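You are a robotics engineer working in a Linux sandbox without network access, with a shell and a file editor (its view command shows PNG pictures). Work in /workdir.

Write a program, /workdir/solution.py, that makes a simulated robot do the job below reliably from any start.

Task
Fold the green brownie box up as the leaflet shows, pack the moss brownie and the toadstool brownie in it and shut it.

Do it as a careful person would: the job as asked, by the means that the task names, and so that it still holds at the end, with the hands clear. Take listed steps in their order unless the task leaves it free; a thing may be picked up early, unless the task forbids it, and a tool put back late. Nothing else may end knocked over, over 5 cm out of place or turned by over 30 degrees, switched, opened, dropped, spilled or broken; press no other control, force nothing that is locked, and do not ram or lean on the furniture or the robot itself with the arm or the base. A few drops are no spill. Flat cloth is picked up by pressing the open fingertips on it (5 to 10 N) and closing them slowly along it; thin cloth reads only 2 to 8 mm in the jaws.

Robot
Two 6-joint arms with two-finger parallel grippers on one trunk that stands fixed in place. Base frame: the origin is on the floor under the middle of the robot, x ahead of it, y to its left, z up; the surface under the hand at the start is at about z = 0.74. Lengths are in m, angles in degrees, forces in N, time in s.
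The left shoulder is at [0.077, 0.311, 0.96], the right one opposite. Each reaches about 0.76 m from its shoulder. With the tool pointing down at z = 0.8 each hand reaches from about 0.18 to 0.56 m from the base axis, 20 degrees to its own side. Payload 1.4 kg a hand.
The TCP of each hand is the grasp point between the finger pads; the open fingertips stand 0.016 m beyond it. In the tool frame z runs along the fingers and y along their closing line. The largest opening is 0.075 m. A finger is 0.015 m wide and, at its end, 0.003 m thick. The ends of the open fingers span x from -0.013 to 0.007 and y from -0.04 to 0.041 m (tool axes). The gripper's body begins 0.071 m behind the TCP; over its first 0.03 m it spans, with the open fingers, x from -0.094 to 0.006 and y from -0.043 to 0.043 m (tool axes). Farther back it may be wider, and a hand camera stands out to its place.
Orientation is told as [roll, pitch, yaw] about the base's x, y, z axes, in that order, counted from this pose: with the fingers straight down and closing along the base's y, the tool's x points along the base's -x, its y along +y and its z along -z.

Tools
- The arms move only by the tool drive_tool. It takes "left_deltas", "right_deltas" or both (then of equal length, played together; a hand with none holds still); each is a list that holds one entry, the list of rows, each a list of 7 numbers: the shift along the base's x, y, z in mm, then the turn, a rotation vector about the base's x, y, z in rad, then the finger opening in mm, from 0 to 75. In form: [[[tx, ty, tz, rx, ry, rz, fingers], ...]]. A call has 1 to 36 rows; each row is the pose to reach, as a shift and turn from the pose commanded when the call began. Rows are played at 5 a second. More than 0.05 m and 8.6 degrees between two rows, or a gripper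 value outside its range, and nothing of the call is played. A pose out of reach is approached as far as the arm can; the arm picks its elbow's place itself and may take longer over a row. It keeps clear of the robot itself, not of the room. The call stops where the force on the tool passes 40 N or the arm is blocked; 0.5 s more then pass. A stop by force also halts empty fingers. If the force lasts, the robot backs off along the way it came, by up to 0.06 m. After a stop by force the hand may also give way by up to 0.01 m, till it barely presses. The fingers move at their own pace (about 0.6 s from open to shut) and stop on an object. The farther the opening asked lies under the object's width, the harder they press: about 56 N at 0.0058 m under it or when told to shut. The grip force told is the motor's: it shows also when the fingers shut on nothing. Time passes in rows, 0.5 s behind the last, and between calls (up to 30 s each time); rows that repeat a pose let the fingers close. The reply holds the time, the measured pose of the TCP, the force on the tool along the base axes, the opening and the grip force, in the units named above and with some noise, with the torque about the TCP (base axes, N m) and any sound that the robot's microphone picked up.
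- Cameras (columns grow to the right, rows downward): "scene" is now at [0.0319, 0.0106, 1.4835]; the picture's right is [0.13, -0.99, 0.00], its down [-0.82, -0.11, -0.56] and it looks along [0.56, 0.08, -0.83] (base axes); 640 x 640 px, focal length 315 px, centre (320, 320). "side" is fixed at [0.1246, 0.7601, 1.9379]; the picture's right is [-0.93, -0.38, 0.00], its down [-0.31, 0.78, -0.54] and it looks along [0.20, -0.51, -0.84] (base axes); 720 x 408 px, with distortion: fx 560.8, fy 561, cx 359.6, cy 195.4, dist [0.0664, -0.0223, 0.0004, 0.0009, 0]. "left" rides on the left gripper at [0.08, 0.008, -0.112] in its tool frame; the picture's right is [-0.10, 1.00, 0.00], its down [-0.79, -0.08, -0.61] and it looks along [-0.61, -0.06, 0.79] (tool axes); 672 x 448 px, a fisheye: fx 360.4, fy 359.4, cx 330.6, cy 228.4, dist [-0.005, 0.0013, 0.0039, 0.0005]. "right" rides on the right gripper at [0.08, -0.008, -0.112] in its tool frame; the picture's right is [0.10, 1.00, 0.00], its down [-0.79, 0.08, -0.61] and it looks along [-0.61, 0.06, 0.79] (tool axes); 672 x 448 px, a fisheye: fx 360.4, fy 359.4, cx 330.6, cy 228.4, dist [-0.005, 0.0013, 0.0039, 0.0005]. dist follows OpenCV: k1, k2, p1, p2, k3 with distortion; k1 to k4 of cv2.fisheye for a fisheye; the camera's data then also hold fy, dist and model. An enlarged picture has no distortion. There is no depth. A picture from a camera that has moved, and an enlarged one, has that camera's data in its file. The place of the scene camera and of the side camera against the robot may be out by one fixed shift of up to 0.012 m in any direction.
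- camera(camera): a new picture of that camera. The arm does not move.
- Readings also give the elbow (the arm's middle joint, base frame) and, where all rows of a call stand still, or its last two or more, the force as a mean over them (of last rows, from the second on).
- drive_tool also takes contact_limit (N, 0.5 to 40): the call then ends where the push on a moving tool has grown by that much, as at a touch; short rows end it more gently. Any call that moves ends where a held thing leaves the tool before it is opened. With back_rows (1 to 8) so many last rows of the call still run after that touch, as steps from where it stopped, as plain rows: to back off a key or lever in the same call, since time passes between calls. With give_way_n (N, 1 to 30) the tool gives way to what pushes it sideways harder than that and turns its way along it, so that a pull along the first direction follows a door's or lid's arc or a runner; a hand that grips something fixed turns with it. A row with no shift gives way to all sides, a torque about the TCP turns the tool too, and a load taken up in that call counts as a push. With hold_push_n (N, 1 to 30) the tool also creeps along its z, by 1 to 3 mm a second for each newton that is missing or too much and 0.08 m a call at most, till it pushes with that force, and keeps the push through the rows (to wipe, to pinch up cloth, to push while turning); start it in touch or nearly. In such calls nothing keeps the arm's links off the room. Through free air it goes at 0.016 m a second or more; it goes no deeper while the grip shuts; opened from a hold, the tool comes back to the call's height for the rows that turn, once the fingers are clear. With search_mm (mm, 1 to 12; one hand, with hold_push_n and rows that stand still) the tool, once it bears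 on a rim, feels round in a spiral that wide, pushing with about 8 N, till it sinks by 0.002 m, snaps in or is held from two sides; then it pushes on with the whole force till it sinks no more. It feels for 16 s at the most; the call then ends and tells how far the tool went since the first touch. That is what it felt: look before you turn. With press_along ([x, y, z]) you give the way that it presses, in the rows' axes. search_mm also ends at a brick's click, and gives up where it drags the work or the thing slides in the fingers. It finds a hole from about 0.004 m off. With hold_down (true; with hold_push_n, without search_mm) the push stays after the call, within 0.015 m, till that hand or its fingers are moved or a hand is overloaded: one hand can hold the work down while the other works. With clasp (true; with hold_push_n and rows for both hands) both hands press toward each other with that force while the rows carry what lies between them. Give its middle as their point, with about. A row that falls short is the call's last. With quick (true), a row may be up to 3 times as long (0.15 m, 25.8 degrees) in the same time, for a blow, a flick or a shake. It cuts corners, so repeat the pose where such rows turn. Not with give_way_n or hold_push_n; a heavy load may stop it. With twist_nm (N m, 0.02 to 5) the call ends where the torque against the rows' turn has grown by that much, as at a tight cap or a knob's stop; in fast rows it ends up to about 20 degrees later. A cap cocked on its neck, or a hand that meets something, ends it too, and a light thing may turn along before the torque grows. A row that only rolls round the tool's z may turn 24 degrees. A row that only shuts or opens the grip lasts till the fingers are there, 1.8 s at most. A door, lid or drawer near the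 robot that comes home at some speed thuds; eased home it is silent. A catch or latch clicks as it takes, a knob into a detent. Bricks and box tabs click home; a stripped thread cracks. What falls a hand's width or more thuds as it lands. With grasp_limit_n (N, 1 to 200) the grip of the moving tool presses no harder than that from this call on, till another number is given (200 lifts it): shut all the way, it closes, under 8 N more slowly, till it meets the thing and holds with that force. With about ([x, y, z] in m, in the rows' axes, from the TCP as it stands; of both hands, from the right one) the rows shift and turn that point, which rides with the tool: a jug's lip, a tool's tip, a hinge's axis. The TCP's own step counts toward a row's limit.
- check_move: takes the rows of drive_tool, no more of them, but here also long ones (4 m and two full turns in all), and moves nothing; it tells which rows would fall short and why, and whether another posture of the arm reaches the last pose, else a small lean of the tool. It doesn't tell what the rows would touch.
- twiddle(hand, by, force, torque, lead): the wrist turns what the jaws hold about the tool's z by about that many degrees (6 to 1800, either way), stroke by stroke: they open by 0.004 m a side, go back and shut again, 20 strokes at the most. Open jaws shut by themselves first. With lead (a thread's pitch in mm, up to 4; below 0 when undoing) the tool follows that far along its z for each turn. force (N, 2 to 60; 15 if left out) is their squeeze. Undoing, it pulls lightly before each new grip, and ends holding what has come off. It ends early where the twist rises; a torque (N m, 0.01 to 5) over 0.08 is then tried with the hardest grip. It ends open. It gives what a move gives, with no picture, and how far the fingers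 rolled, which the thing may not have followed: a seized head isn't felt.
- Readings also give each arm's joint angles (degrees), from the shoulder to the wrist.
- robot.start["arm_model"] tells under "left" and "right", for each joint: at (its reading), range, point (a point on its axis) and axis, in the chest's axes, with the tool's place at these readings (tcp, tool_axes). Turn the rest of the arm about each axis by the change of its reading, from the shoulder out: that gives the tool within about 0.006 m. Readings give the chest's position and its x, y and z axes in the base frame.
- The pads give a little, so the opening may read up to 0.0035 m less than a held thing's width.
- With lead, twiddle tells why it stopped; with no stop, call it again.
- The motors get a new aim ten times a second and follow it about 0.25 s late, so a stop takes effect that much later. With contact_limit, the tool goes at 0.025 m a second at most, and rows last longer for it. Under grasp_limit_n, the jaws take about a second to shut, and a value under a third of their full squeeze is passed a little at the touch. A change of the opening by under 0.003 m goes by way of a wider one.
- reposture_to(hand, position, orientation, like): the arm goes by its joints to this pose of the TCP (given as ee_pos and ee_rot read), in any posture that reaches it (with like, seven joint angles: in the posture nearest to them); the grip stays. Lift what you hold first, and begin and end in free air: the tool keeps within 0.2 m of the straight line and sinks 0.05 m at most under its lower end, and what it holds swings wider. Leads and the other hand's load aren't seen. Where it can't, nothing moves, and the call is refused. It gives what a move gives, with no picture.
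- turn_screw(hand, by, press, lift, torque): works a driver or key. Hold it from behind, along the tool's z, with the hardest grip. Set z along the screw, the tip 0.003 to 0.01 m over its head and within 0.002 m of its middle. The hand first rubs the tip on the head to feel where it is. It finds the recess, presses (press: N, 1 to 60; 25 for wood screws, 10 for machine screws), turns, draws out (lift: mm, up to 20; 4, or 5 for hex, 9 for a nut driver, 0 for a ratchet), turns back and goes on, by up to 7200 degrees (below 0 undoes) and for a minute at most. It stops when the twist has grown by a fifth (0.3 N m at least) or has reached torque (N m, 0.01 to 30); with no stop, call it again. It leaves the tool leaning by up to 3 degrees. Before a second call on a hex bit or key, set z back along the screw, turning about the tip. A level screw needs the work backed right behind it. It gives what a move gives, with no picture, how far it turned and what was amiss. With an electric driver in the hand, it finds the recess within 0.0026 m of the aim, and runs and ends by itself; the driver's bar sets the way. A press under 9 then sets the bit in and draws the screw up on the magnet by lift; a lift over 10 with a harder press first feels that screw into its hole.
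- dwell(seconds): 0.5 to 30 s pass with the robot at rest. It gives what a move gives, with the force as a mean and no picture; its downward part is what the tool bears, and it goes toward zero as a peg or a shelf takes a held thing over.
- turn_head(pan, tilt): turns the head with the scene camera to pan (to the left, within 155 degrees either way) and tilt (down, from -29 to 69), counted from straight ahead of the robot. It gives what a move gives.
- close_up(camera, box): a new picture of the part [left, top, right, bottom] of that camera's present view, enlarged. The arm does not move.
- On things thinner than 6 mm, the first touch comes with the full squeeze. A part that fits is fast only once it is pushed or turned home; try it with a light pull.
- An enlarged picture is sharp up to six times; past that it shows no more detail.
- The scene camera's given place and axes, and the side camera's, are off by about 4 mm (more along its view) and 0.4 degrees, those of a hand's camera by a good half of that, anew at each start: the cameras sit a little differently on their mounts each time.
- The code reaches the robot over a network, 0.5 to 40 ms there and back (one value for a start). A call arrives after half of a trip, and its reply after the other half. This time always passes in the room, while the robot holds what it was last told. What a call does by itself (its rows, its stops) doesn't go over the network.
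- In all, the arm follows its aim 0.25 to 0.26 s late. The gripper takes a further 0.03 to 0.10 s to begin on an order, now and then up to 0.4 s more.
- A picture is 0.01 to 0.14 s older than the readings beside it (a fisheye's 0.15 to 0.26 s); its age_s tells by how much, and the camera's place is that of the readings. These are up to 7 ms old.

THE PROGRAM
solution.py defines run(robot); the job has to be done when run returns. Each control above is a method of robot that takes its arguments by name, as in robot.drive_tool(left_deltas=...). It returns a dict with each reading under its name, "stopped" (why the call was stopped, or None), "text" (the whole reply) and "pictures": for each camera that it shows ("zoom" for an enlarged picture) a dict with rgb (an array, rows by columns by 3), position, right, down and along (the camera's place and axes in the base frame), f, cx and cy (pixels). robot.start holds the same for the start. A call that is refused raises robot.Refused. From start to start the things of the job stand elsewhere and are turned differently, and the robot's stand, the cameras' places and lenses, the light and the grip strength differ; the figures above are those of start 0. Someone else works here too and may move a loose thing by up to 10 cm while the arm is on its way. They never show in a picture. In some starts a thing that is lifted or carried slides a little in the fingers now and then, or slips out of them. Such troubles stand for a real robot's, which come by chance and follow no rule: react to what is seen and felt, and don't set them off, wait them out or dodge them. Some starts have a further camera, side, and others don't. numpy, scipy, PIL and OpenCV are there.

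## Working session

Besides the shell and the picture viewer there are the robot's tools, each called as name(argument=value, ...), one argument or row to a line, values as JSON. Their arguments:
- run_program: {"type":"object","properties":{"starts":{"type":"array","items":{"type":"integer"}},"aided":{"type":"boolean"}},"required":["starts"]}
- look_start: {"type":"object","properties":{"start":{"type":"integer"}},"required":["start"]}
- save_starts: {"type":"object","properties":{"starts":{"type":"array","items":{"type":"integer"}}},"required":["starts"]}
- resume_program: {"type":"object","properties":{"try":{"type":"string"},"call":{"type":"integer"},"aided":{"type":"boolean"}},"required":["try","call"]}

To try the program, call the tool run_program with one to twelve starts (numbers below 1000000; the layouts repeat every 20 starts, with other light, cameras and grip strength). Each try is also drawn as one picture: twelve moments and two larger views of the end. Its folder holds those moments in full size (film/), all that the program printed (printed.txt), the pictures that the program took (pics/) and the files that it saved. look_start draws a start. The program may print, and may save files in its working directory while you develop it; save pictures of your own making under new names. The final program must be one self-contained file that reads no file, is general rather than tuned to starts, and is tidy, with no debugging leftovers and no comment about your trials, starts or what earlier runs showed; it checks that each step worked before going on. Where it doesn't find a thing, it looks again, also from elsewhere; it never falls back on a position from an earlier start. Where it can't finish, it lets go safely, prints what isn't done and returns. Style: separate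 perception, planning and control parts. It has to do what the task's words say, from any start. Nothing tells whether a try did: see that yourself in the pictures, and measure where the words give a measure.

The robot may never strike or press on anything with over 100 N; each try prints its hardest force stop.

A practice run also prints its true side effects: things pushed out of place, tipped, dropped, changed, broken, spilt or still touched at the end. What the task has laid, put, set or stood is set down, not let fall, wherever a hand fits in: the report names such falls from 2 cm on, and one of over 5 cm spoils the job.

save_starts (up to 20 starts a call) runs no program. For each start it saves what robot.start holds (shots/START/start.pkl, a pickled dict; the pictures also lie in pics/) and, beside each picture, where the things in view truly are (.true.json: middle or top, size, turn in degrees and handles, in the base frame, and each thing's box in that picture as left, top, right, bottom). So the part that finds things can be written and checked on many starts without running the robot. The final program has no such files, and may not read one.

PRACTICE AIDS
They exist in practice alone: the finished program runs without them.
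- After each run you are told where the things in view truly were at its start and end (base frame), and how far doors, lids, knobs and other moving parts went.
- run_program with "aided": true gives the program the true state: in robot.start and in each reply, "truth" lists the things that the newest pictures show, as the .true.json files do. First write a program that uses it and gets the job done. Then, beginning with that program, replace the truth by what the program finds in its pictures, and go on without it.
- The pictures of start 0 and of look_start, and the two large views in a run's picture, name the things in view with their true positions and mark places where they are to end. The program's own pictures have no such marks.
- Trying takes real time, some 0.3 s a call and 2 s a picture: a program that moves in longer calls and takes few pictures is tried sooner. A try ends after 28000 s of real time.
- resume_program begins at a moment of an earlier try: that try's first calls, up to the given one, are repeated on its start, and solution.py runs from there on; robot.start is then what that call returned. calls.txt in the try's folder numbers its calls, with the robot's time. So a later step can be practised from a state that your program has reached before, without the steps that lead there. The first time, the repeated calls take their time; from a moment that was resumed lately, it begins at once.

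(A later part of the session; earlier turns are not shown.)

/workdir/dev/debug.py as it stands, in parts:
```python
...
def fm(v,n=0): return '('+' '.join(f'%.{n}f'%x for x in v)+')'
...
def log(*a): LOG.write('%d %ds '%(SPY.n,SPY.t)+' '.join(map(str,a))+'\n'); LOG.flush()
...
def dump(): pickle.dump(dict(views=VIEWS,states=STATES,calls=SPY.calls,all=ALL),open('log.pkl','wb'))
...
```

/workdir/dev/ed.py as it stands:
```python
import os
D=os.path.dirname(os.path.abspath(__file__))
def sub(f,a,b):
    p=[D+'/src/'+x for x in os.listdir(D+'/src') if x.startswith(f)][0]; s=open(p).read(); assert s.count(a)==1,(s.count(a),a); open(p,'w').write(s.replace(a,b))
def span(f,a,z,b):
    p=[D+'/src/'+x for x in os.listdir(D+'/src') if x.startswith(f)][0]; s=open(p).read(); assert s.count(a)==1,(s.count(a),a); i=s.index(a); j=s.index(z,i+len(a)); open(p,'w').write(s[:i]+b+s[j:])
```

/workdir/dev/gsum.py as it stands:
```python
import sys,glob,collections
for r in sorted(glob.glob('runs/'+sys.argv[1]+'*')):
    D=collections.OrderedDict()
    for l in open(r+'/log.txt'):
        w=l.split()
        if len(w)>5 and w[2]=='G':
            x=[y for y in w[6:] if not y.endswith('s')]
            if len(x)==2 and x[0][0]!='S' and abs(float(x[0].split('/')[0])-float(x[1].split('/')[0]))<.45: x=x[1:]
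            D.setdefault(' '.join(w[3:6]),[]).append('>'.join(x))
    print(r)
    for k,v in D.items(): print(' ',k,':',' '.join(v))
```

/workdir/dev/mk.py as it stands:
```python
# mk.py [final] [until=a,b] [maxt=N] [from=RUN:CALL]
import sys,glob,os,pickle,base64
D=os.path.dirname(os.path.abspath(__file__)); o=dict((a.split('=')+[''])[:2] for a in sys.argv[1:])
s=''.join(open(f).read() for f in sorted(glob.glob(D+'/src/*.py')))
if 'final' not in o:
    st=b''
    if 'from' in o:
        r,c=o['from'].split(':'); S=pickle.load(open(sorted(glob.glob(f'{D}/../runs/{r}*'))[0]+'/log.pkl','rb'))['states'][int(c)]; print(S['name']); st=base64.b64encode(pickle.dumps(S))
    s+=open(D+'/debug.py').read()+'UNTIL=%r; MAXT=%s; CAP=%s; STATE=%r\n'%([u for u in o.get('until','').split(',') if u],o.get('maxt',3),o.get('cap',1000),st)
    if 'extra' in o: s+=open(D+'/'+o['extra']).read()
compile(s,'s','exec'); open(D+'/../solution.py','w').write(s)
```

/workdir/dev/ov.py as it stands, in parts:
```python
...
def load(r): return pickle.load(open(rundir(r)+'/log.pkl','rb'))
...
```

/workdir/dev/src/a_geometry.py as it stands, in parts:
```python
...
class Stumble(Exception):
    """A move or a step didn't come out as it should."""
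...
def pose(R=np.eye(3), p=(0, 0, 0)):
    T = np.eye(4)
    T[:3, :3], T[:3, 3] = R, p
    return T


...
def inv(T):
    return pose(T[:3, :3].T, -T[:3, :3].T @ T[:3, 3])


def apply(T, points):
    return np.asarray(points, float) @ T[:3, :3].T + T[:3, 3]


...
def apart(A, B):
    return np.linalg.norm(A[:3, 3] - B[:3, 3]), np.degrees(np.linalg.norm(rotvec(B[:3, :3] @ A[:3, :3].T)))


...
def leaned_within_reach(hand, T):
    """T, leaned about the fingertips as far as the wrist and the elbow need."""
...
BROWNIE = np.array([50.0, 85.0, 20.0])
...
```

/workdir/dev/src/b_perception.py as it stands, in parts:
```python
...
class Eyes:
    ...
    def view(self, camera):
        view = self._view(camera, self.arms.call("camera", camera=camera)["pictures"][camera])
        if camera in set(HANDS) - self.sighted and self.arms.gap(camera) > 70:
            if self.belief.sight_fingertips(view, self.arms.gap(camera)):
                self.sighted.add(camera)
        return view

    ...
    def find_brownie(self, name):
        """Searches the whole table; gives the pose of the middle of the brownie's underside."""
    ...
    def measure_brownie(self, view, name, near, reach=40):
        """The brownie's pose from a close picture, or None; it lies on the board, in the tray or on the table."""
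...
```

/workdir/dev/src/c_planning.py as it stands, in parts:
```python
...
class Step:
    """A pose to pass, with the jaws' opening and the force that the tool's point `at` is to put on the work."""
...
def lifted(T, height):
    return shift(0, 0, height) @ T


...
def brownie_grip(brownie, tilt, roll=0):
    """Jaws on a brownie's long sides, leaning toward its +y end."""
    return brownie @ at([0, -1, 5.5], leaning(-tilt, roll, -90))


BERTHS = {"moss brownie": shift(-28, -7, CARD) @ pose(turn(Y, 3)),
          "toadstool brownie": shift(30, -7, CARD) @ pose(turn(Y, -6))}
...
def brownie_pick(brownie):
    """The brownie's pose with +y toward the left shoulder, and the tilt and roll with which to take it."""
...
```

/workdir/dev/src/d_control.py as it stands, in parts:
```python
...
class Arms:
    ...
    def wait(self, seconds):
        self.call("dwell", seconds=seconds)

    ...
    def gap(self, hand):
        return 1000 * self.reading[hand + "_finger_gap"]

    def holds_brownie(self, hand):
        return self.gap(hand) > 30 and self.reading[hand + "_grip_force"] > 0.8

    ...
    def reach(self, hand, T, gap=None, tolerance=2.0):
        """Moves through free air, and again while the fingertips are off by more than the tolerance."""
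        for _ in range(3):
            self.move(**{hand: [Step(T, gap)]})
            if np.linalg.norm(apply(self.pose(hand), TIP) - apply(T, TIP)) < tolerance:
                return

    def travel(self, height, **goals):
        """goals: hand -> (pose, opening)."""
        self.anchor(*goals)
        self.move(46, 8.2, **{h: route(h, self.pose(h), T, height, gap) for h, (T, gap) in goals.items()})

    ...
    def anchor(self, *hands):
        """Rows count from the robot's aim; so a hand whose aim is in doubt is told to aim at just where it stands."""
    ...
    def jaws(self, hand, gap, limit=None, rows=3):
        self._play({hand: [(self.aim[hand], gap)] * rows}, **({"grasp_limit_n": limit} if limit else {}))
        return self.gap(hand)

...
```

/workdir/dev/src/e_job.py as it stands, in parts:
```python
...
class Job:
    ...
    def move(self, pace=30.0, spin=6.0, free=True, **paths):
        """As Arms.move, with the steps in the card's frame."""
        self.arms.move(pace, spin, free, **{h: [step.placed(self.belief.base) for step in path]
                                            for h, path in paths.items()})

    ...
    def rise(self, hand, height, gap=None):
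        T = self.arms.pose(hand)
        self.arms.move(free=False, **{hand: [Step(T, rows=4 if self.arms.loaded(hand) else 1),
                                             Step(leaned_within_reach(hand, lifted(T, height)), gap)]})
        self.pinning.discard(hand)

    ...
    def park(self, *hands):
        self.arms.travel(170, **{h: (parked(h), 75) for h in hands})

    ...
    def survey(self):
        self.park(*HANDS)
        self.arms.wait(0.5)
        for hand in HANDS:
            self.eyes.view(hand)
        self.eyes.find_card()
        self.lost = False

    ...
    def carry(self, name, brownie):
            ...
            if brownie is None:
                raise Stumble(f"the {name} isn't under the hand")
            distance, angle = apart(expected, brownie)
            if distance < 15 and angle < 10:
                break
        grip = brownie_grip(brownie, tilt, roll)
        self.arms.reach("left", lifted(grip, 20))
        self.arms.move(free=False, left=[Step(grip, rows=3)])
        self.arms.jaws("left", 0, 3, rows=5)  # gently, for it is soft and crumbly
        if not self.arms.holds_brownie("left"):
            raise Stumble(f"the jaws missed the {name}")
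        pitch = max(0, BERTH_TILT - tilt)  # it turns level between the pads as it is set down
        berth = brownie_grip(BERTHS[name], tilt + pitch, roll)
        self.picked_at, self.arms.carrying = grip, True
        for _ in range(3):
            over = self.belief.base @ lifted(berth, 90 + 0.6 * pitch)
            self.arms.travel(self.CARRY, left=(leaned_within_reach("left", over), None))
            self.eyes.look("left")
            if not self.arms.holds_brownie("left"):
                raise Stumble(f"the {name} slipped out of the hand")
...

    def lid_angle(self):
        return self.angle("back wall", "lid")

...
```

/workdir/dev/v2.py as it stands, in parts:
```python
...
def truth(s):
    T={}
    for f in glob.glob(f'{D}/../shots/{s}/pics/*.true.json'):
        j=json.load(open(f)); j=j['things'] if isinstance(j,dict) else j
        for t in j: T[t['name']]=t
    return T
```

```bash
cd /workdir
python3 - <<'E'
import sys; sys.path.insert(0,'dev')
from ed import *
sub('e','''        self.arms.jaws("left", 0, 3, rows=5)  # gently, for it is soft and crumbly
        if not self.arms.holds_brownie("left"):
            raise Stumble(f"the jaws missed the {name}")
''','''        self.grasp_gently(name)
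''')
sub('e','''    def lid_angle(self):''','''    def grasp_gently(self, name):
        """The jaws shut by steps and may overrun, and a brownie crumbles; so they use the least force that bears it."""
        for clearance in (2, 1, 0, -1):
            self.arms.jaws("left", BROWNIE[0] + clearance, 200, rows=2)
            if self.arms.jaws("left", 0, 2, rows=5) < BROWNIE[0] - 4.3:  # it reads this much narrower once it is held
                break
        if not self.arms.holds_brownie("left"):
            raise Stumble(f"the jaws missed the {name}")

    def lid_angle(self):''')
sub('d','self.reading[hand + "_grip_force"] > 0.8','self.reading[hand + "_grip_force"] > 0.5')
E
cat > dev/x33.py <<'E'

def _exp(s,tries=8):
    s.survey(); A=s.arms
    def gf(): return '%.1f/%.1f'%(A.gap('left'),A.reading['left_grip_force'])
    def take(name,b):
        for _ in range(3):
            b,tilt,roll=brownie_pick(b)
            A.travel(50 if np.linalg.norm((A.pose('left')-b)[:2,3])<40 else 110,left=(lifted(brownie_grip(b,tilt,roll),40),72)); A.wait(.5)
            e,b=b,s.eyes.measure_brownie(s.eyes.view('left'),name,b,110)
            d,a=apart(e,b)
            if d<15 and a<10: break
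        g=brownie_grip(b,tilt,roll); A.reach('left',lifted(g,20)); A.move(free=False,left=[Step(g,rows=3)]); return g,b,tilt,roll
    try:
        for name in BERTHS:
            b=None
            for k in range(9):
                out=[]; n0=SPY.n
                try:
                    if b is None: s.park('left'); b=s.eyes.find_brownie(name)
                    g,b,tilt,roll=take(name,b); n0=SPY.n; s.grasp_gently(name); out=[gf()+'*'*((SPY.n-n0)//2-1)]; A.carrying=True
                    over=lifted(g,90); over[:2,3]=g[:2,3]*.4+np.array([380,-20])*.6
                    A.travel(115,left=(leaned_within_reach('left',over),None))
                    A.travel(115,left=(lifted(g,20),None)); A.move(8,free=False,left=[Step(lifted(g,.5),rows=4)]); out.append(gf())
                except Exception as x: out+=['S'+''.join(re.findall(r'row (\d+)',str(x)))+':'+gf()]; A.anchor('left'); b=None
                A.carrying=False; A.jaws('left',60); s.rise('left',45); log('G',name[:4],'-','-',*out)
    finally: dump()
Job.run=_exp
E
python3 dev/mk.py extra=x33.py
```

```text
(no output)
```

run_program(
  starts=[6707,11217,3402,4504,2301,1200],
)

```text
start 6707: the program ran to its end; ended at 346 s after 251 calls; force stops 0; side effects: none; picture: runs/068_start6707/film.png
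truly, at the start (base frame, m): green brownie box middle [0.272, -0.033, 0.741], turned 167.0 degrees; moss brownie middle [0.417, 0.313, 0.758], turned 108.0 degrees; green brownie box inside top [0.272, -0.034, 0.743], turned 167.0 degrees; toadstool brownie middle [0.303, 0.275, 0.758], turned 108.0 degrees; green brownie box lid flap middle [0.208, -0.32, 0.741], turned to -0.0 degrees (shut 90.0, open 0.0); green brownie box left lid wing middle [0.316, -0.252, 0.741], turned to 0.0 degrees (shut 90.0, open 0.0); green brownie box lid middle [0.229, -0.229, 0.741], turned to -0.0 degrees (shut 90.0, open 0.0); marble brownie board middle [0.36, 0.294, 0.744], turned 108.0 degrees; forked fir half middle [0.408, 0.458, 0.788], turned -90.0 degrees; green brownie box left back ear middle [0.352, -0.15, 0.741], turned to 0.0 degrees (shut 90.0, open 0.0); green brownie box inner wall middle [0.31, 0.136, 0.741], turned to -0.0 degrees (shut 90.0, open 0.0); green brownie box right lid wing middle [0.14, -0.213, 0.741], turned to 0.0 degrees (shut 90.0, open 0.0); cottage fence middle [0.358, 0.475, 0.771], turned -90.0 degrees; green brownie box back wall middle [0.25, -0.133, 0.741], turned to -0.0 degrees (shut 90.0, open 0.0); pointed fir half middle [0.458, 0.458, 0.792], turned -90.0 degrees; green brownie box wall top middle [0.302, 0.102, 0.741], turned to -0.0 degrees (shut 90.0, open 0.0)
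truly, at the end (base frame, m): green brownie box middle [0.272, -0.033, 0.741], turned 167.0 degrees; moss brownie middle [0.39, 0.32, 0.758], turned 107.0 degrees; green brownie box inside top [0.272, -0.034, 0.743], turned 167.0 degrees; toadstool brownie middle [0.297, 0.284, 0.758], turned 108.0 degrees; marble brownie board middle [0.36, 0.294, 0.744], turned 108.0 degrees; green brownie box inner wall middle [0.31, 0.136, 0.741], turned to -0.0 degrees (shut 90.0, open 0.0); green brownie box wall top middle [0.302, 0.102, 0.741], turned to -0.0 degrees (shut 90.0, open 0.0); cottage fence middle [0.358, 0.475, 0.771], turned -90.0 degrees; forked fir half middle [0.408, 0.458, 0.788], turned -90.0 degrees; green brownie box front wall middle [0.295, 0.068, 0.741], turned to -0.0 degrees (shut 90.0, open 0.0); pointed fir half middle [0.458, 0.458, 0.792], turned -90.0 degrees; green brownie box lid flap middle [0.208, -0.32, 0.741], turned to -0.0 degrees (shut 90.0, open 0.0); green brownie box right front ear middle [0.193, 0.085, 0.741], turned to -0.0 degrees (shut 90.0, open 0.0); wafer ridge roll middle [0.248, 0.52, 0.76], turned 0.0 degrees; marble wafer board middle [0.248, 0.52, 0.748], turned -90.0 degrees; fir drying rack middle [0.408, 0.51, 0.749], turned -90.0 degrees
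truly, parts that move: green brownie box lid flap turns from 90 (shut) to 0 (open) degrees: -0 at the start, -0 to -0 on the way, -0 at the end; green brownie box left lid wing turns from 90 (shut) to 0 (open) degrees: 0 at the start, 0 to 0 on the way, 0 at the end; green brownie box lid turns from 90 (shut) to 0 (open) degrees: -0 at the start, -0 to -0 on the way, -0 at the end; green brownie box left back ear turns from 90 (shut) to 0 (open) degrees: 0 at the start, 0 to 0 on the way, 0 at the end; green brownie box inner wall turns from 90 (shut) to 0 (open) degrees: -0 at the start, -0 to -0 on the way, -0 at the end; green brownie box right lid wing turns from 90 (shut) to 0 (open) degrees: 0 at the start, 0 to 0 on the way, 0 at the end; green brownie box back wall turns from 90 (shut) to 0 (open) degrees: -0 at the start, -0 to -0 on the way, -0 at the end; green brownie box wall top turns from 90 (shut) to 0 (open) degrees: -0 at the start, -0 to -0 on the way, -0 at the end

start 11217: the program ran to its end; ended at 399 s after 284 calls; force stops 0; side effects: bake moss broken; picture: runs/068_start11217/film.png
truly, at the start (base frame, m): green brownie box middle [0.352, -0.173, 0.741], turned -165.0 degrees; moss brownie middle [0.553, 0.045, 0.758], turned -7.0 degrees; green brownie box inside top [0.352, -0.175, 0.743], turned -165.0 degrees; toadstool brownie middle [0.568, 0.164, 0.758], turned -7.0 degrees; cottage door middle [0.408, 0.422, 0.775], turned -90.0 degrees; forked fir half middle [0.458, 0.412, 0.788], turned -90.0 degrees; wafer ridge roll middle [0.298, 0.37, 0.76], turned 0.0 degrees; pointed fir half middle [0.508, 0.412, 0.792], turned -90.0 degrees; marble wafer board middle [0.298, 0.37, 0.748], turned -90.0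 degrees; cottage fence middle [0.408, 0.325, 0.771], turned -90.0 degrees; fir drying rack middle [0.458, 0.36, 0.749], turned -90.0 degrees; forked fir half middle [0.458, 0.308, 0.788], turned -90.0 degrees; pointed fir half middle [0.508, 0.308, 0.792], turned -90.0 degrees; green brownie box right back ear middle [0.278, -0.294, 0.741], turned to 0.0 degrees (shut 90.0, open 0.0); green brownie box back wall middle [0.378, -0.273, 0.741], turned to -0.0 degrees (shut 90.0, open 0.0); green brownie box right side middle [0.252, -0.2, 0.741], turned to -0.0 degrees (shut 90.0, open 0.0)
truly, at the end (base frame, m): green brownie box middle [0.352, -0.173, 0.741], turned -165.0 degrees; moss brownie middle [0.565, 0.044, 0.758], turned -10.0 degrees; green brownie box inside top [0.352, -0.175, 0.743], turned -165.0 degrees; toadstool brownie middle [0.571, 0.209, 0.758], turned -6.0 degrees; pointed fir half middle [0.508, 0.308, 0.792], turned -90.0 degrees; marble brownie board middle [0.561, 0.104, 0.744], turned -7.0 degrees; forked fir half middle [0.458, 0.308, 0.788], turned -90.0 degrees; fir drying rack middle [0.458, 0.36, 0.749], turned -90.0 degrees; green brownie box right lid wing middle [0.317, -0.394, 0.741], turned to 0.0 degrees (shut 90.0, open 0.0); cottage fence middle [0.408, 0.325, 0.771], turned -90.0 degrees; pointed fir half middle [0.508, 0.412, 0.792], turned -90.0 degrees; forked fir half middle [0.458, 0.412, 0.788], turned -90.0 degrees; green brownie box right back ear middle [0.278, -0.294, 0.741], turned to 0.0 degrees (shut 90.0, open 0.0); green brownie box lid middle [0.404, -0.368, 0.741], turned to -0.0 degrees (shut 90.0, open 0.0); green brownie box lid flap middle [0.428, -0.458, 0.741], turned to -0.0 degrees (shut 90.0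, open 0.0); cottage door middle [0.408, 0.422, 0.775], turned -90.0 degrees
truly, parts that move: green brownie box right back ear turns from 90 (shut) to 0 (open) degrees: 0 at the start, 0 to 0 on the way, 0 at the end; green brownie box back wall turns from 90 (shut) to 0 (open) degrees: -0 at the start, -0 to -0 on the way, -0 at the end; green brownie box right side turns from 90 (shut) to 0 (open) degrees: -0 at the start, -0 to -0 on the way, -0 at the end; green brownie box right lid wing turns from 90 (shut) to 0 (open) degrees: 0 at the start, 0 to 0 on the way, 0 at the end; green brownie box lid turns from 90 (shut) to 0 (open) degrees: -0 at the start, -0 to -0 on the way, -0 at the end; green brownie box lid flap turns from 90 (shut) to 0 (open) degrees: -0 at the start, -0 to -0 on the way, -0 at the end; green brownie box left front ear turns from 90 (shut) to 0 (open) degrees: -0 at the start, -0 to -0 on the way, -0 at the end; green brownie box left side turns from 90 (shut) to 0 (open) degrees: -0 at the start, -0 to -0 on the way, -0 at the end

start 3402: the program ran to its end; ended at 336 s after 249 calls; force stops 0; side effects: bake moss was dropped, not set down; moss brownie was let fall 8 cm into its place; picture: runs/068_start3402/film.png
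truly, at the start (base frame, m): green brownie box middle [0.368, -0.106, 0.741], turned -179.0 degrees; moss brownie middle [0.259, 0.208, 0.758], turned -93.0 degrees; green brownie box inside top [0.368, -0.108, 0.743], turned -179.0 degrees; toadstool brownie middle [0.379, 0.202, 0.758], turned -93.0 degrees; marble brownie board middle [0.319, 0.205, 0.744], turned -93.0 degrees; green brownie box right side middle [0.265, -0.109, 0.741], turned to -0.0 degrees (shut 90.0, open 0.0); green brownie box right front ear middle [0.263, -0.011, 0.741], turned to -0.0 degrees (shut 90.0, open 0.0); forked fir half middle [0.408, 0.358, 0.788], turned -90.0 degrees; cottage fence middle [0.358, 0.375, 0.771], turned -90.0 degrees; pointed fir half middle [0.458, 0.358, 0.792], turned -90.0 degrees; green brownie box front wall middle [0.366, -0.003, 0.741], turned to -0.0 degrees (shut 90.0, open 0.0); green brownie box right back ear middle [0.267, -0.206, 0.741], turned to 0.0 degrees (shut 90.0, open 0.0); green brownie box wall top middle [0.366, 0.032, 0.741], turned to -0.0 degrees (shut 90.0, open 0.0); green brownie box inner wall middle [0.365, 0.066, 0.741], turned to -0.0 degrees (shut 90.0, open 0.0); wafer ridge roll middle [0.248, 0.42, 0.76], turned 0.0 degrees; green brownie box back wall middle [0.371, -0.21, 0.741], turned to -0.0 degrees (shut 90.0, open 0.0)
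truly, at the end (base frame, m): green brownie box middle [0.368, -0.106, 0.741], turned -179.0 degrees; moss brownie middle [0.271, 0.196, 0.758], turned -94.0 degrees; green brownie box inside top [0.368, -0.108, 0.743], turned -179.0 degrees; toadstool brownie middle [0.362, 0.192, 0.758], turned -95.0 degrees; marble brownie board middle [0.319, 0.205, 0.744], turned -93.0 degrees; green brownie box inner wall middle [0.365, 0.066, 0.741], turned to -0.0 degrees (shut 90.0, open 0.0); forked fir half middle [0.408, 0.358, 0.788], turned -90.0 degrees; green brownie box wall top middle [0.366, 0.032, 0.741], turned to -0.0 degrees (shut 90.0, open 0.0); cottage fence middle [0.358, 0.375, 0.771], turned -90.0 degrees; pointed fir half middle [0.458, 0.358, 0.792], turned -90.0 degrees; green brownie box front wall middle [0.366, -0.003, 0.741], turned to -0.0 degrees (shut 90.0, open 0.0); green brownie box lid flap middle [0.375, -0.401, 0.741], turned to -0.0 degrees (shut 90.0, open 0.0); fir drying rack middle [0.408, 0.41, 0.749], turned -90.0 degrees; green brownie box right front ear middle [0.263, -0.011, 0.741], turned to -0.0 degrees (shut 90.0, open 0.0); green brownie box left front ear middle [0.469, -0.007, 0.741], turned to -0.0 degrees (shut 90.0, open 0.0); green brownie box right lid wing middle [0.282, -0.313, 0.741], turned to 0.0 degrees (shut 90.0, open 0.0)
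truly, parts that move: green brownie box right side turns from 90 (shut) to 0 (open) degrees: -0 at the start, -0 to -0 on the way, -0 at the end; green brownie box right front ear turns from 90 (shut) to 0 (open) degrees: -0 at the start, -0 to -0 on the way, -0 at the end; green brownie box front wall turns from 90 (shut) to 0 (open) degrees: -0 at the start, -0 to -0 on the way, -0 at the end; green brownie box right back ear turns from 90 (shut) to 0 (open) degrees: 0 at the start, 0 to 0 on the way, 0 at the end; green brownie box wall top turns from 90 (shut) to 0 (open) degrees: -0 at the start, -0 to -0 on the way, -0 at the end; green brownie box inner wall turns from 90 (shut) to 0 (open) degrees: -0 at the start, -0 to -0 on the way, -0 at the end; green brownie box back wall turns from 90 (shut) to 0 (open) degrees: -0 at the start, -0 to -0 on the way, -0 at the end; green brownie box lid flap turns from 90 (shut) to 0 (open) degrees: -0 at the start, -0 to -0 on the way, -0 at the end

start 4504: the program ran to its end; ended at 393 s after 306 calls; force stops 0; side effects: bake moss broken; bake toadstool broken; picture: runs/068_start4504/film.png
truly, at the start (base frame, m): green brownie box middle [0.365, -0.176, 0.741], turned 171.0 degrees; moss brownie middle [0.345, 0.155, 0.758], turned -109.0 degrees; green brownie box inside top [0.364, -0.178, 0.743], turned 171.0 degrees; toadstool brownie middle [0.459, 0.117, 0.758], turned -109.0 degrees; green brownie box back wall middle [0.348, -0.278, 0.741], turned to -0.0 degrees (shut 90.0, open 0.0); green brownie box right side middle [0.263, -0.16, 0.741], turned to -0.0 degrees (shut 90.0, open 0.0); wafer ridge roll middle [0.248, 0.42, 0.76], turned 0.0 degrees; cottage door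 middle [0.358, 0.472, 0.775], turned -90.0 degrees; cottage fence middle [0.358, 0.375, 0.771], turned -90.0 degrees; green brownie box left side middle [0.467, -0.193, 0.741], turned to -0.0 degrees (shut 90.0, open 0.0); green brownie box right back ear middle [0.247, -0.256, 0.741], turned to 0.0 degrees (shut 90.0, open 0.0); green brownie box front wall middle [0.381, -0.074, 0.741], turned to -0.0 degrees (shut 90.0, open 0.0); forked fir half middle [0.408, 0.462, 0.788], turned -90.0 degrees; marble wafer board middle [0.248, 0.42, 0.748], turned -90.0 degrees; green brownie box right front ear middle [0.279, -0.063, 0.741], turned to -0.0 degrees (shut 90.0, open 0.0); green brownie box left back ear middle [0.451, -0.289, 0.741], turned to 0.0 degrees (shut 90.0, open 0.0)
truly, at the end (base frame, m): green brownie box middle [0.366, -0.175, 0.742], turned 171.0 degrees; moss brownie middle [0.392, 0.009, 0.753], turned -112.0 degrees; green brownie box inside top [0.365, -0.177, 0.743], turned 171.0 degrees; toadstool brownie middle [0.464, 0.132, 0.758], turned -115.0 degrees; marble brownie board middle [0.402, 0.136, 0.744], turned -109.0 degrees; green brownie box inner wall middle [0.394, -0.005, 0.741], turned to 0.0 degrees (shut 90.0, open 0.0); green brownie box lid flap middle [0.318, -0.466, 0.741], turned to 0.0 degrees (shut 90.0, open 0.0); green brownie box wall top middle [0.388, -0.039, 0.741], turned to -0.0 degrees (shut 90.0, open 0.0); green brownie box right lid wing middle [0.243, -0.362, 0.742], turned to 0.0 degrees (shut 90.0, open 0.0); green brownie box lid middle [0.333, -0.374, 0.741], turned to 0.0 degrees (shut 90.0, open 0.0); pointed fir half middle [0.458, 0.358, 0.792], turned -90.0 degrees; green brownie box front wall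 middle [0.383, -0.073, 0.742], turned to -0.0 degrees (shut 90.0, open 0.0); green brownie box left front ear middle [0.483, -0.096, 0.742], turned to 0.0 degrees (shut 90.0, open 0.0); forked fir half middle [0.408, 0.358, 0.788], turned -90.0 degrees; green brownie box left lid wing middle [0.422, -0.392, 0.741], turned to 0.0 degrees (shut 90.0, open 0.0); green brownie box back wall middle [0.349, -0.277, 0.741], turned to 0.0 degrees (shut 90.0, open 0.0)
truly, parts that move: green brownie box back wall turns from 90 (shut) to 0 (open) degrees: -0 at the start, -0 to -0 on the way, 0 at the end; green brownie box right side turns from 90 (shut) to 0 (open) degrees: -0 at the start, -0 to -0 on the way, 0 at the end; green brownie box left side turns from 90 (shut) to 0 (open) degrees: -0 at the start, -0 to -0 on the way, 0 at the end; green brownie box right back ear turns from 90 (shut) to 0 (open) degrees: 0 at the start, 0 to 0 on the way, 0 at the end; green brownie box front wall turns from 90 (shut) to 0 (open) degrees: -0 at the start, -0.2 to -0 on the way, -0 at the end; green brownie box right front ear turns from 90 (shut) to 0 (open) degrees: -0 at the start, -0 to -0 on the way, 0 at the end; green brownie box left back ear turns from 90 (shut) to 0 (open) degrees: 0 at the start, 0 to 0 on the way, 0 at the end; green brownie box lid flap turns from 90 (shut) to 0 (open) degrees: -0 at the start, -0 to -0 on the way, 0 at the end

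start 2301: the program ran to its end; ended at 334 s after 255 calls; force stops 0; side effects: bake moss was dropped, not set down; moss brownie was let fall 8 cm into its place; picture: runs/068_start2301/film.png
truly, at the start (base frame, m): green brownie box middle [0.27, -0.127, 0.741], turned -177.0 degrees; moss brownie middle [0.402, 0.192, 0.758], turned -113.0 degrees; green brownie box inside top [0.27, -0.129, 0.743], turned -177.0 degrees; toadstool brownie middle [0.513, 0.146, 0.758], turned -113.0 degrees; cottage door middle [0.358, 0.472, 0.775], turned -90.0 degrees; forked fir half middle [0.408, 0.462, 0.788], turned -90.0 degrees; pointed fir half middle [0.458, 0.462, 0.792], turned -90.0 degrees; green brownie box left side middle [0.373, -0.122, 0.741], turned to -0.0 degrees (shut 90.0, open 0.0); wafer ridge roll middle [0.248, 0.42, 0.76], turned 0.0 degrees; cottage fence middle [0.358, 0.375, 0.771], turned -90.0 degrees; green brownie box back wall middle [0.276, -0.23, 0.741], turned to -0.0 degrees (shut 90.0, open 0.0); green brownie box left back ear middle [0.378, -0.219, 0.741], turned to 0.0 degrees (shut 90.0, open 0.0); fir drying rack middle [0.408, 0.41, 0.749], turned -90.0 degrees; green brownie box front wall middle [0.265, -0.024, 0.741], turned to -0.0 degrees (shut 90.0, open 0.0); green brownie box left front ear middle [0.368, -0.024, 0.741], turned to -0.0 degrees (shut 90.0, open 0.0); forked fir half middle [0.408, 0.358, 0.788], turned -90.0 degrees
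truly, at the end (base frame, m): green brownie box middle [0.27, -0.127, 0.741], turned -177.0 degrees; moss brownie middle [0.421, 0.116, 0.755], turned -117.0 degrees; green brownie box inside top [0.27, -0.129, 0.743], turned -177.0 degrees; toadstool brownie middle [0.501, 0.151, 0.758], turned -113.0 degrees; marble brownie board middle [0.458, 0.169, 0.744], turned -113.0 degrees; green brownie box lid flap middle [0.286, -0.421, 0.741], turned to -0.0 degrees (shut 90.0, open 0.0); pointed fir half middle [0.458, 0.358, 0.792], turned -90.0 degrees; green brownie box lid middle [0.281, -0.328, 0.741], turned to -0.0 degrees (shut 90.0, open 0.0); forked fir half middle [0.408, 0.358, 0.788], turned -90.0 degrees; green brownie box left front ear middle [0.368, -0.024, 0.741], turned to -0.0 degrees (shut 90.0, open 0.0); green brownie box right lid wing middle [0.191, -0.336, 0.741], turned to 0.0 degrees (shut 90.0, open 0.0); green brownie box left lid wing middle [0.371, -0.327, 0.741], turned to 0.0 degrees (shut 90.0, open 0.0); cottage fence middle [0.358, 0.375, 0.771], turned -90.0 degrees; green brownie box inner wall middle [0.261, 0.045, 0.741], turned to -0.0 degrees (shut 90.0, open 0.0); fir drying rack middle [0.408, 0.41, 0.749], turned -90.0 degrees; green brownie box wall top middle [0.263, 0.011, 0.741], turned to -0.0 degrees (shut 90.0, open 0.0)
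truly, parts that move: green brownie box left side turns from 90 (shut) to 0 (open) degrees: -0 at the start, -0 to -0 on the way, -0 at the end; green brownie box back wall turns from 90 (shut) to 0 (open) degrees: -0 at the start, -0 to -0 on the way, -0 at the end; green brownie box left back ear turns from 90 (shut) to 0 (open) degrees: 0 at the start, 0 to 0 on the way, 0 at the end; green brownie box front wall turns from 90 (shut) to 0 (open) degrees: -0 at the start, -0 to -0 on the way, -0 at the end; green brownie box left front ear turns from 90 (shut) to 0 (open) degrees: -0 at the start, -0 to -0 on the way, -0 at the end; green brownie box lid flap turns from 90 (shut) to 0 (open) degrees: -0 at the start, -0 to -0 on the way, -0 at the end; green brownie box lid turns from 90 (shut) to 0 (open) degrees: -0 at the start, -0 to -0 on the way, -0 at the end; green brownie box right lid wing turns from 90 (shut) to 0 (open) degrees: 0 at the start, 0 to 0 on the way, 0 at the end

start 1200: the program ran to its end; ended at 359 s after 259 calls; force stops 0; side effects: bake toadstool was dropped, not set down; toadstool brownie was let fall 7 cm into its place; picture: runs/068_start1200/film.png
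truly, at the start (base frame, m): green brownie box middle [0.409, -0.101, 0.741], turned 162.0 degrees; moss brownie middle [0.554, 0.136, 0.758], turned -113.0 degrees; green brownie box inside top [0.409, -0.103, 0.743], turned 162.0 degrees; toadstool brownie middle [0.664, 0.089, 0.758], turned -113.0 degrees; green brownie box back wall middle [0.377, -0.199, 0.741], turned to -0.0 degrees (shut 90.0, open 0.0); cottage door middle [0.408, 0.422, 0.775], turned -90.0 degrees; green brownie box right back ear middle [0.281, -0.161, 0.741], turned to 0.0 degrees (shut 90.0, open 0.0); green brownie box right side middle [0.312, -0.068, 0.741], turned to -0.0 degrees (shut 90.0, open 0.0); forked fir half middle [0.458, 0.412, 0.788], turned -90.0 degrees; wafer ridge roll middle [0.298, 0.37, 0.76], turned 0.0 degrees; green brownie box lid middle [0.346, -0.292, 0.741], turned to -0.0 degrees (shut 90.0, open 0.0); green brownie box left back ear middle [0.476, -0.226, 0.741], turned to 0.0 degrees (shut 90.0, open 0.0); green brownie box right lid wing middle [0.259, -0.267, 0.741], turned to 0.0 degrees (shut 90.0, open 0.0); marble wafer board middle [0.298, 0.37, 0.748], turned -90.0 degrees; green brownie box left side middle [0.507, -0.134, 0.741], turned to -0.0 degrees (shut 90.0, open 0.0); pointed fir half middle [0.508, 0.412, 0.792], turned -90.0 degrees
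truly, at the end (base frame, m): green brownie box middle [0.409, -0.101, 0.741], turned 162.0 degrees; moss brownie middle [0.555, 0.151, 0.758], turned -109.0 degrees; green brownie box inside top [0.409, -0.103, 0.743], turned 162.0 degrees; toadstool brownie middle [0.6, 0.125, 0.775], turned -118.0 degrees; marble brownie board middle [0.609, 0.112, 0.744], turned -113.0 degrees; green brownie box inner wall middle [0.464, 0.063, 0.741], turned to -0.0 degrees (shut 90.0, open 0.0); green brownie box left front ear middle [0.538, -0.041, 0.741], turned to -0.0 degrees (shut 90.0, open 0.0); green brownie box wall top middle [0.453, 0.03, 0.741], turned to -0.0 degrees (shut 90.0, open 0.0); green brownie box lid flap middle [0.316, -0.38, 0.741], turned to -0.0 degrees (shut 90.0, open 0.0); pointed fir half middle [0.508, 0.308, 0.792], turned -90.0 degrees; green brownie box front wall middle [0.442, -0.003, 0.741], turned to -0.0 degrees (shut 90.0, open 0.0); forked fir half middle [0.458, 0.308, 0.788], turned -90.0 degrees; green brownie box lid middle [0.346, -0.292, 0.741], turned to -0.0 degrees (shut 90.0, open 0.0); green brownie box right lid wing middle [0.259, -0.267, 0.741], turned to 0.0 degrees (shut 90.0, open 0.0); green brownie box left lid wing middle [0.43, -0.324, 0.741], turned to 0.0 degrees (shut 90.0, open 0.0); green brownie box left side middle [0.507, -0.134, 0.741], turned to -0.0 degrees (shut 90.0, open 0.0)
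truly, parts that move: green brownie box back wall turns from 90 (shut) to 0 (open) degrees: -0 at the start, -0 to -0 on the way, -0 at the end; green brownie box right back ear turns from 90 (shut) to 0 (open) degrees: 0 at the start, 0 to 0 on the way, 0 at the end; green brownie box right side turns from 90 (shut) to 0 (open) degrees: -0 at the start, -0 to -0 on the way, -0 at the end; green brownie box lid turns from 90 (shut) to 0 (open) degrees: -0 at the start, -0 to -0 on the way, -0 at the end; green brownie box left back ear turns from 90 (shut) to 0 (open) degrees: 0 at the start, 0 to 0 on the way, 0 at the end; green brownie box right lid wing turns from 90 (shut) to 0 (open) degrees: 0 at the start, 0 to 0 on the way, 0 at the end; green brownie box left side turns from 90 (shut) to 0 (open) degrees: -0 at the start, -0 to -0 on the way, -0 at the end; green brownie box lid flap turns from 90 (shut) to 0 (open) degrees: -0 at the start, -0 to -0 on the way, -0 at the end
```

```bash
cd /workdir; python3 dev/gsum.py 068
```

```text
Traceback (most recent call last):
  File "/workdir/dev/gsum.py", line 8, in <module>
    if len(x)==2 and x[0][0]!='S' and abs(float(x[0].split('/')[0])-float(x[1].split('/')[0]))<.45: x=x[1:]
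                                                                    ~~~~~^^^^^^^^^^^^^^^^^^^^
ValueError: could not convert string to float: 'S7:33.5'
```

```bash
cd /workdir; for r in runs/068*; do echo $r; for b in moss toad; do echo -n " $b: "; grep " G $b" $r/log.txt | cut -d' ' -f7- | tr ' ' '>' | tr '\n' ' '; echo; done; done
```

```text
runs/068_start11217
 moss: 44.6/2.0*>44.6/2.0 44.3/2.7>44.3/2.4 45.6/1.4>45.6/1.4 44.3/2.6>44.3/3.2 45.0/2.5>S7:33.5/0.0 45.3/2.4*>41.5/5.2 45.0/2.9>41.8/5.3 45.3/2.3>41.8/5.3 44.6/2.8>36.0/5.9 
 toad: 44.3/2.8>44.3/2.6 45.0/2.3>44.6/2.0 43.7/3.0>42.2/4.3 43.7/3.0***>43.4/2.9 43.7/4.1*>43.7/2.9 45.3/2.2>45.3/1.9 42.2/4.2>42.2/5.3 45.0/2.9***>41.5/4.6 40.6/5.3>40.3/5.5 
runs/068_start1200
 moss: 43.7/3.1>43.7/3.2 43.7/3.2>43.7/2.5 43.7/2.4>43.7/3.0 44.3/2.0>44.3/2.6 45.1/2.0>45.1/2.2 44.7/2.2>44.7/2.6 44.3/2.7>44.3/2.0 44.7/2.5>44.7/2.1 44.3/2.6>44.3/2.6 
 toad: 45.6/2.2>S8:34.0/0.1 44.5/2.6>44.5/2.2 44.1/3.2>44.1/2.4 44.5/2.3>44.5/1.8 45.1/1.8>44.9/1.7 44.5/2.4>44.5/2.1 44.1/2.6>44.1/2.3 44.1/2.5>S12:28.8/0.0 S:72.0/0.0 
runs/068_start2301
 moss: 42.1/4.2>42.1/4.8 44.9/2.5>44.9/2.1 41.1/5.5>39.6/5.7 44.1/1.5>40.8/4.1 45.0/1.6>S6:34.0/0.1 44.4/1.7>S9:27.1/0.4 44.5/2.1>S6:33.1/0.0 42.9/3.3>40.0/6.2 44.7/2.2>S6:28.2/0.1 
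 toad: 44.7/2.7>44.5/2.1 44.4/3.6>44.2/2.5 42.4/4.1>42.4/4.1 45.0/2.6>45.0/2.0 44.5/2.9>44.5/2.3 44.2/2.7>44.2/2.6 42.6/4.4>42.6/3.3 44.2/2.6>44.2/2.1 43.7/3.5>43.7/2.5 
runs/068_start3402
 moss: 43.5/3.2>43.5/3.2 44.9/2.2>44.9/1.6 41.2/6.0>41.2/5.7 43.5/3.1>43.7/2.8 41.9/5.5*>41.6/4.9 46.0/1.5***>46.0/1.7 43.5/3.3>43.5/3.4 44.2/2.5>44.2/3.0 44.6/2.8>S8:30.6/0.0 
 toad: 44.4/3.3>44.4/2.4 44.9/1.9>44.6/2.0 44.4/2.8>44.4/2.5 43.5/3.2*>43.5/3.5 44.9/1.8>44.9/2.8 43.5/3.6>43.5/3.2 44.9/2.3>44.9/2.3 45.3/2.2*>45.5/2.6 43.9/3.0>44.2/2.9 
runs/068_start4504
 moss: 45.5/1.9>45.5/2.2 45.0/2.3*>44.2/3.0 44.5/2.8*>42.3/5.3 44.5/2.8*>S9:30.8/0.1 41.7/4.8>41.6/4.4 44.6/2.2*>36.9/17.9 41.2/2.5>S9:28.9/0.0 45.2/1.7>S6:34.2/0.0 41.6/2.3>33.9/14.5 
 toad: 44.5/3.3>44.5/2.7 45.0/2.9*>44.3/2.4 44.7/3.4**>44.7/2.5 45.2/2.5>S6:32.0/0.0 44.7/2.8>43.9/3.1 43.3/3.7>43.3/3.7 43.9/4.5***>39.9/5.9 42.5/2.4>33.7/5.2 34.3/4.4>33.3/4.3 
runs/068_start6707
 moss: 44.5/2.5>44.5/2.4 44.2/3.1>44.2/2.9 42.2/4.2>42.2/4.7 41.9/4.9>41.9/4.3 42.2/4.0>42.2/5.1 44.8/2.2>44.8/2.4 44.2/2.3>44.2/2.3 44.8/2.7>44.8/2.3 44.5/2.8>44.8/3.1 
 toad: 43.8/2.9>43.8/2.7 44.2/2.5>44.2/2.2 44.8/2.5>44.8/2.1 43.5/3.8>43.5/3.2 43.5/2.7*>43.5/3.0 43.5/3.9*>43.5/3.1 44.2/2.5>44.2/3.2 44.5/2.2>44.8/2.7 44.2/2.4>44.2/3.0 
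```

```bash
cd /workdir; python3 - <<'E'
import pickle,glob,numpy as np
for r in ('11217','4504','2301','6707'):
  d=pickle.load(open('runs/068_start%s/log.pkl'%r,'rb')); C=[c for c in d['calls'] if c[1]=='drive_tool']; out=[]
  for i,(n,name,k,rep,wh) in enumerate(C):
    if k.get('grasp_limit_n')==2 and C[i+1][2].get('grasp_limit_n')!=200:
        z=rep['left_ee_pos'][2]*1000; g=[]
        for c in C[i:i+4]:
            if c[2]['left_deltas'][0][-1][6]>0: break
            g.append('%.1f'%(c[3]['left_finger_gap']*1000))
        out.append('z%.0f F%.0f '%(z,rep['left_contact_force'][2])+('>'.join(g) if abs(float(g[0])-float(g[-1]))>.7 else 'ok'))
  print(r,' | '.join(out))
E
sed -n '/^def route/,/^def /p' dev/src/c_planning.py
```

```text
11217 z766 F3 ok | z768 F3 ok | z766 F4 ok | z768 F3 ok | z768 F2 45.0>33.5 | z768 F1 45.3>41.5>41.5>41.5 | z768 F4 45.0>41.5>41.5>41.8 | z768 F4 45.3>41.8>41.8>41.8 | z768 F2 44.6>33.8>35.0>36.0 | z768 F3 ok | z771 F3 ok | z765 F4 43.7>42.2>42.2>42.2 | z765 F4 ok | z766 F3 ok | z766 F4 ok | z770 F3 ok | z766 F5 45.0>41.5>41.5>41.5 | z767 F2 ok
4504 z769 F6 ok | z770 F4 45.0>44.2>44.2>44.2 | z770 F4 44.5>42.1>42.1>42.3 | z770 F4 44.5>30.8 | z770 F4 ok | z770 F4 44.6>40.4>40.4>36.9 | z770 F3 41.2>28.9 | z763 F4 45.2>34.2 | z763 F3 41.6>38.4>38.4>33.9 | z770 F3 ok | z770 F3 45.0>44.2>44.2>44.3 | z770 F4 ok | z770 F4 45.2>32.0 | z770 F4 44.7>43.9>43.9>43.9 | z770 F4 ok | z770 F4 43.9>39.6>39.6>39.9 | z770 F3 42.5>35.7>32.9>33.7 | z770 F4 34.3>34.3>34.3>33.3
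2301 z767 F6 ok | z770 F4 ok | z769 F5 41.1>37.9>39.3>39.6 | z769 F3 44.1>40.6>40.6>40.8 | z770 F4 45.0>34.0 | z769 F5 44.4>27.1 | z771 F4 44.5>33.1 | z768 F5 42.9>39.4>39.4>40.0 | z769 F4 44.7>28.2 | z768 F4 ok | z768 F4 ok | z769 F4 ok | z772 F4 ok | z769 F3 ok | z770 F4 ok | z769 F4 ok | z771 F4 ok | z770 F3 ok
6707 z769 F3 ok | z770 F3 ok | z769 F4 ok | z769 F4 ok | z766 F2 ok | z768 F3 ok | z770 F5 ok | z769 F3 ok | z770 F4 ok | z769 F3 ok | z770 F4 ok | z770 F5 ok | z768 F4 ok | z771 F1 ok | z770 F4 ok | z770 F5 ok | z770 F4 ok | z772 F4 ok
def route(hand, start, goal, height, gap):
    """Steps that rise to the height over the table, cross by the joints and come down to the goal."""
    def raised(T, level):
        return leaned_within_reach(hand, lifted(T, max(0, level - apply(T, TIP)[2])))

    def column(T):
        return [raised(T, z) for z in np.arange(TABLE + height, apply(T, TIP)[2] + 5, -30)[::-1]]

    up, down = column(start), column(goal)[::-1] + [goal]
    across = [raised(T, TABLE + height) for T in joint_path(hand, [(up or [start])[-1], down[0]])[:-1]]
    return [Step(T) for T in up] + [Step(T, gap) for T in across + down]
```

```bash
cd /workdir
cat > dev/x34.py <<'E'

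def _exp(s,tries=8):
    s.survey(); A=s.arms
    def gf(): return '%.1f/%.1f'%(A.gap('left'),A.reading['left_grip_force'])
    def inhand(v,name):
        t=v.truth[2].get(name)
        if not t: return '?'
        c=apply(inv(A.pose('left')),np.array(t['centre'])*1000); return 'c%st%d'%(fm(c).replace(' ',','),t['tilt'])
    def take(name,b):
        for _ in range(3):
            b,tilt,roll=brownie_pick(b)
            A.travel(50 if np.linalg.norm((A.pose('left')-b)[:2,3])<40 else 110,left=(lifted(brownie_grip(b,tilt,roll),40),72)); A.wait(.5)
            e,b=b,s.eyes.measure_brownie(s.eyes.view('left'),name,b,110)
            d,a=apart(e,b)
            if d<15 and a<10: break
        g=brownie_grip(b,tilt,roll); A.reach('left',lifted(g,20)); A.move(free=False,left=[Step(g,rows=3)]); return g,b,tilt,roll
    try:
        for name in BERTHS:
            b=None
            for k in range(7):
                out=[]
                try:
                    if b is None: s.park('left'); b=s.eyes.find_brownie(name)
                    g,b,tilt,roll=take(name,b); n0=SPY.n; s.grasp_gently(name); out=[gf()+'*'*((SPY.n-n0)//2-1)]; A.carrying=True
                    v=s.eyes.view('left'); out.append('#%d'%v.n+inhand(v,name))
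                    over=lifted(g,90); over[:2,3]=g[:2,3]*.4+np.array([380,-20])*.6
                    A.travel(115,left=(leaned_within_reach('left',over),None)); out.append(gf()); A.wait(.5); out.append(inhand(s.eyes.view('left'),name))
                    A.travel(115,left=(lifted(g,20),None)); A.move(8,free=False,left=[Step(lifted(g,.5),rows=4)]); out.append(gf())
                except Exception as x: out+=['S'+''.join(re.findall(r'row (\d+)',str(x)))+':'+gf()]; A.anchor('left'); b=None
                A.carrying=False; A.jaws('left',60); s.rise('left',45); log('G',name[:4],'-','-',*out)
    finally: dump()
Job.run=_exp
E
python3 dev/mk.py extra=x34.py
```

```text
(no output)
```

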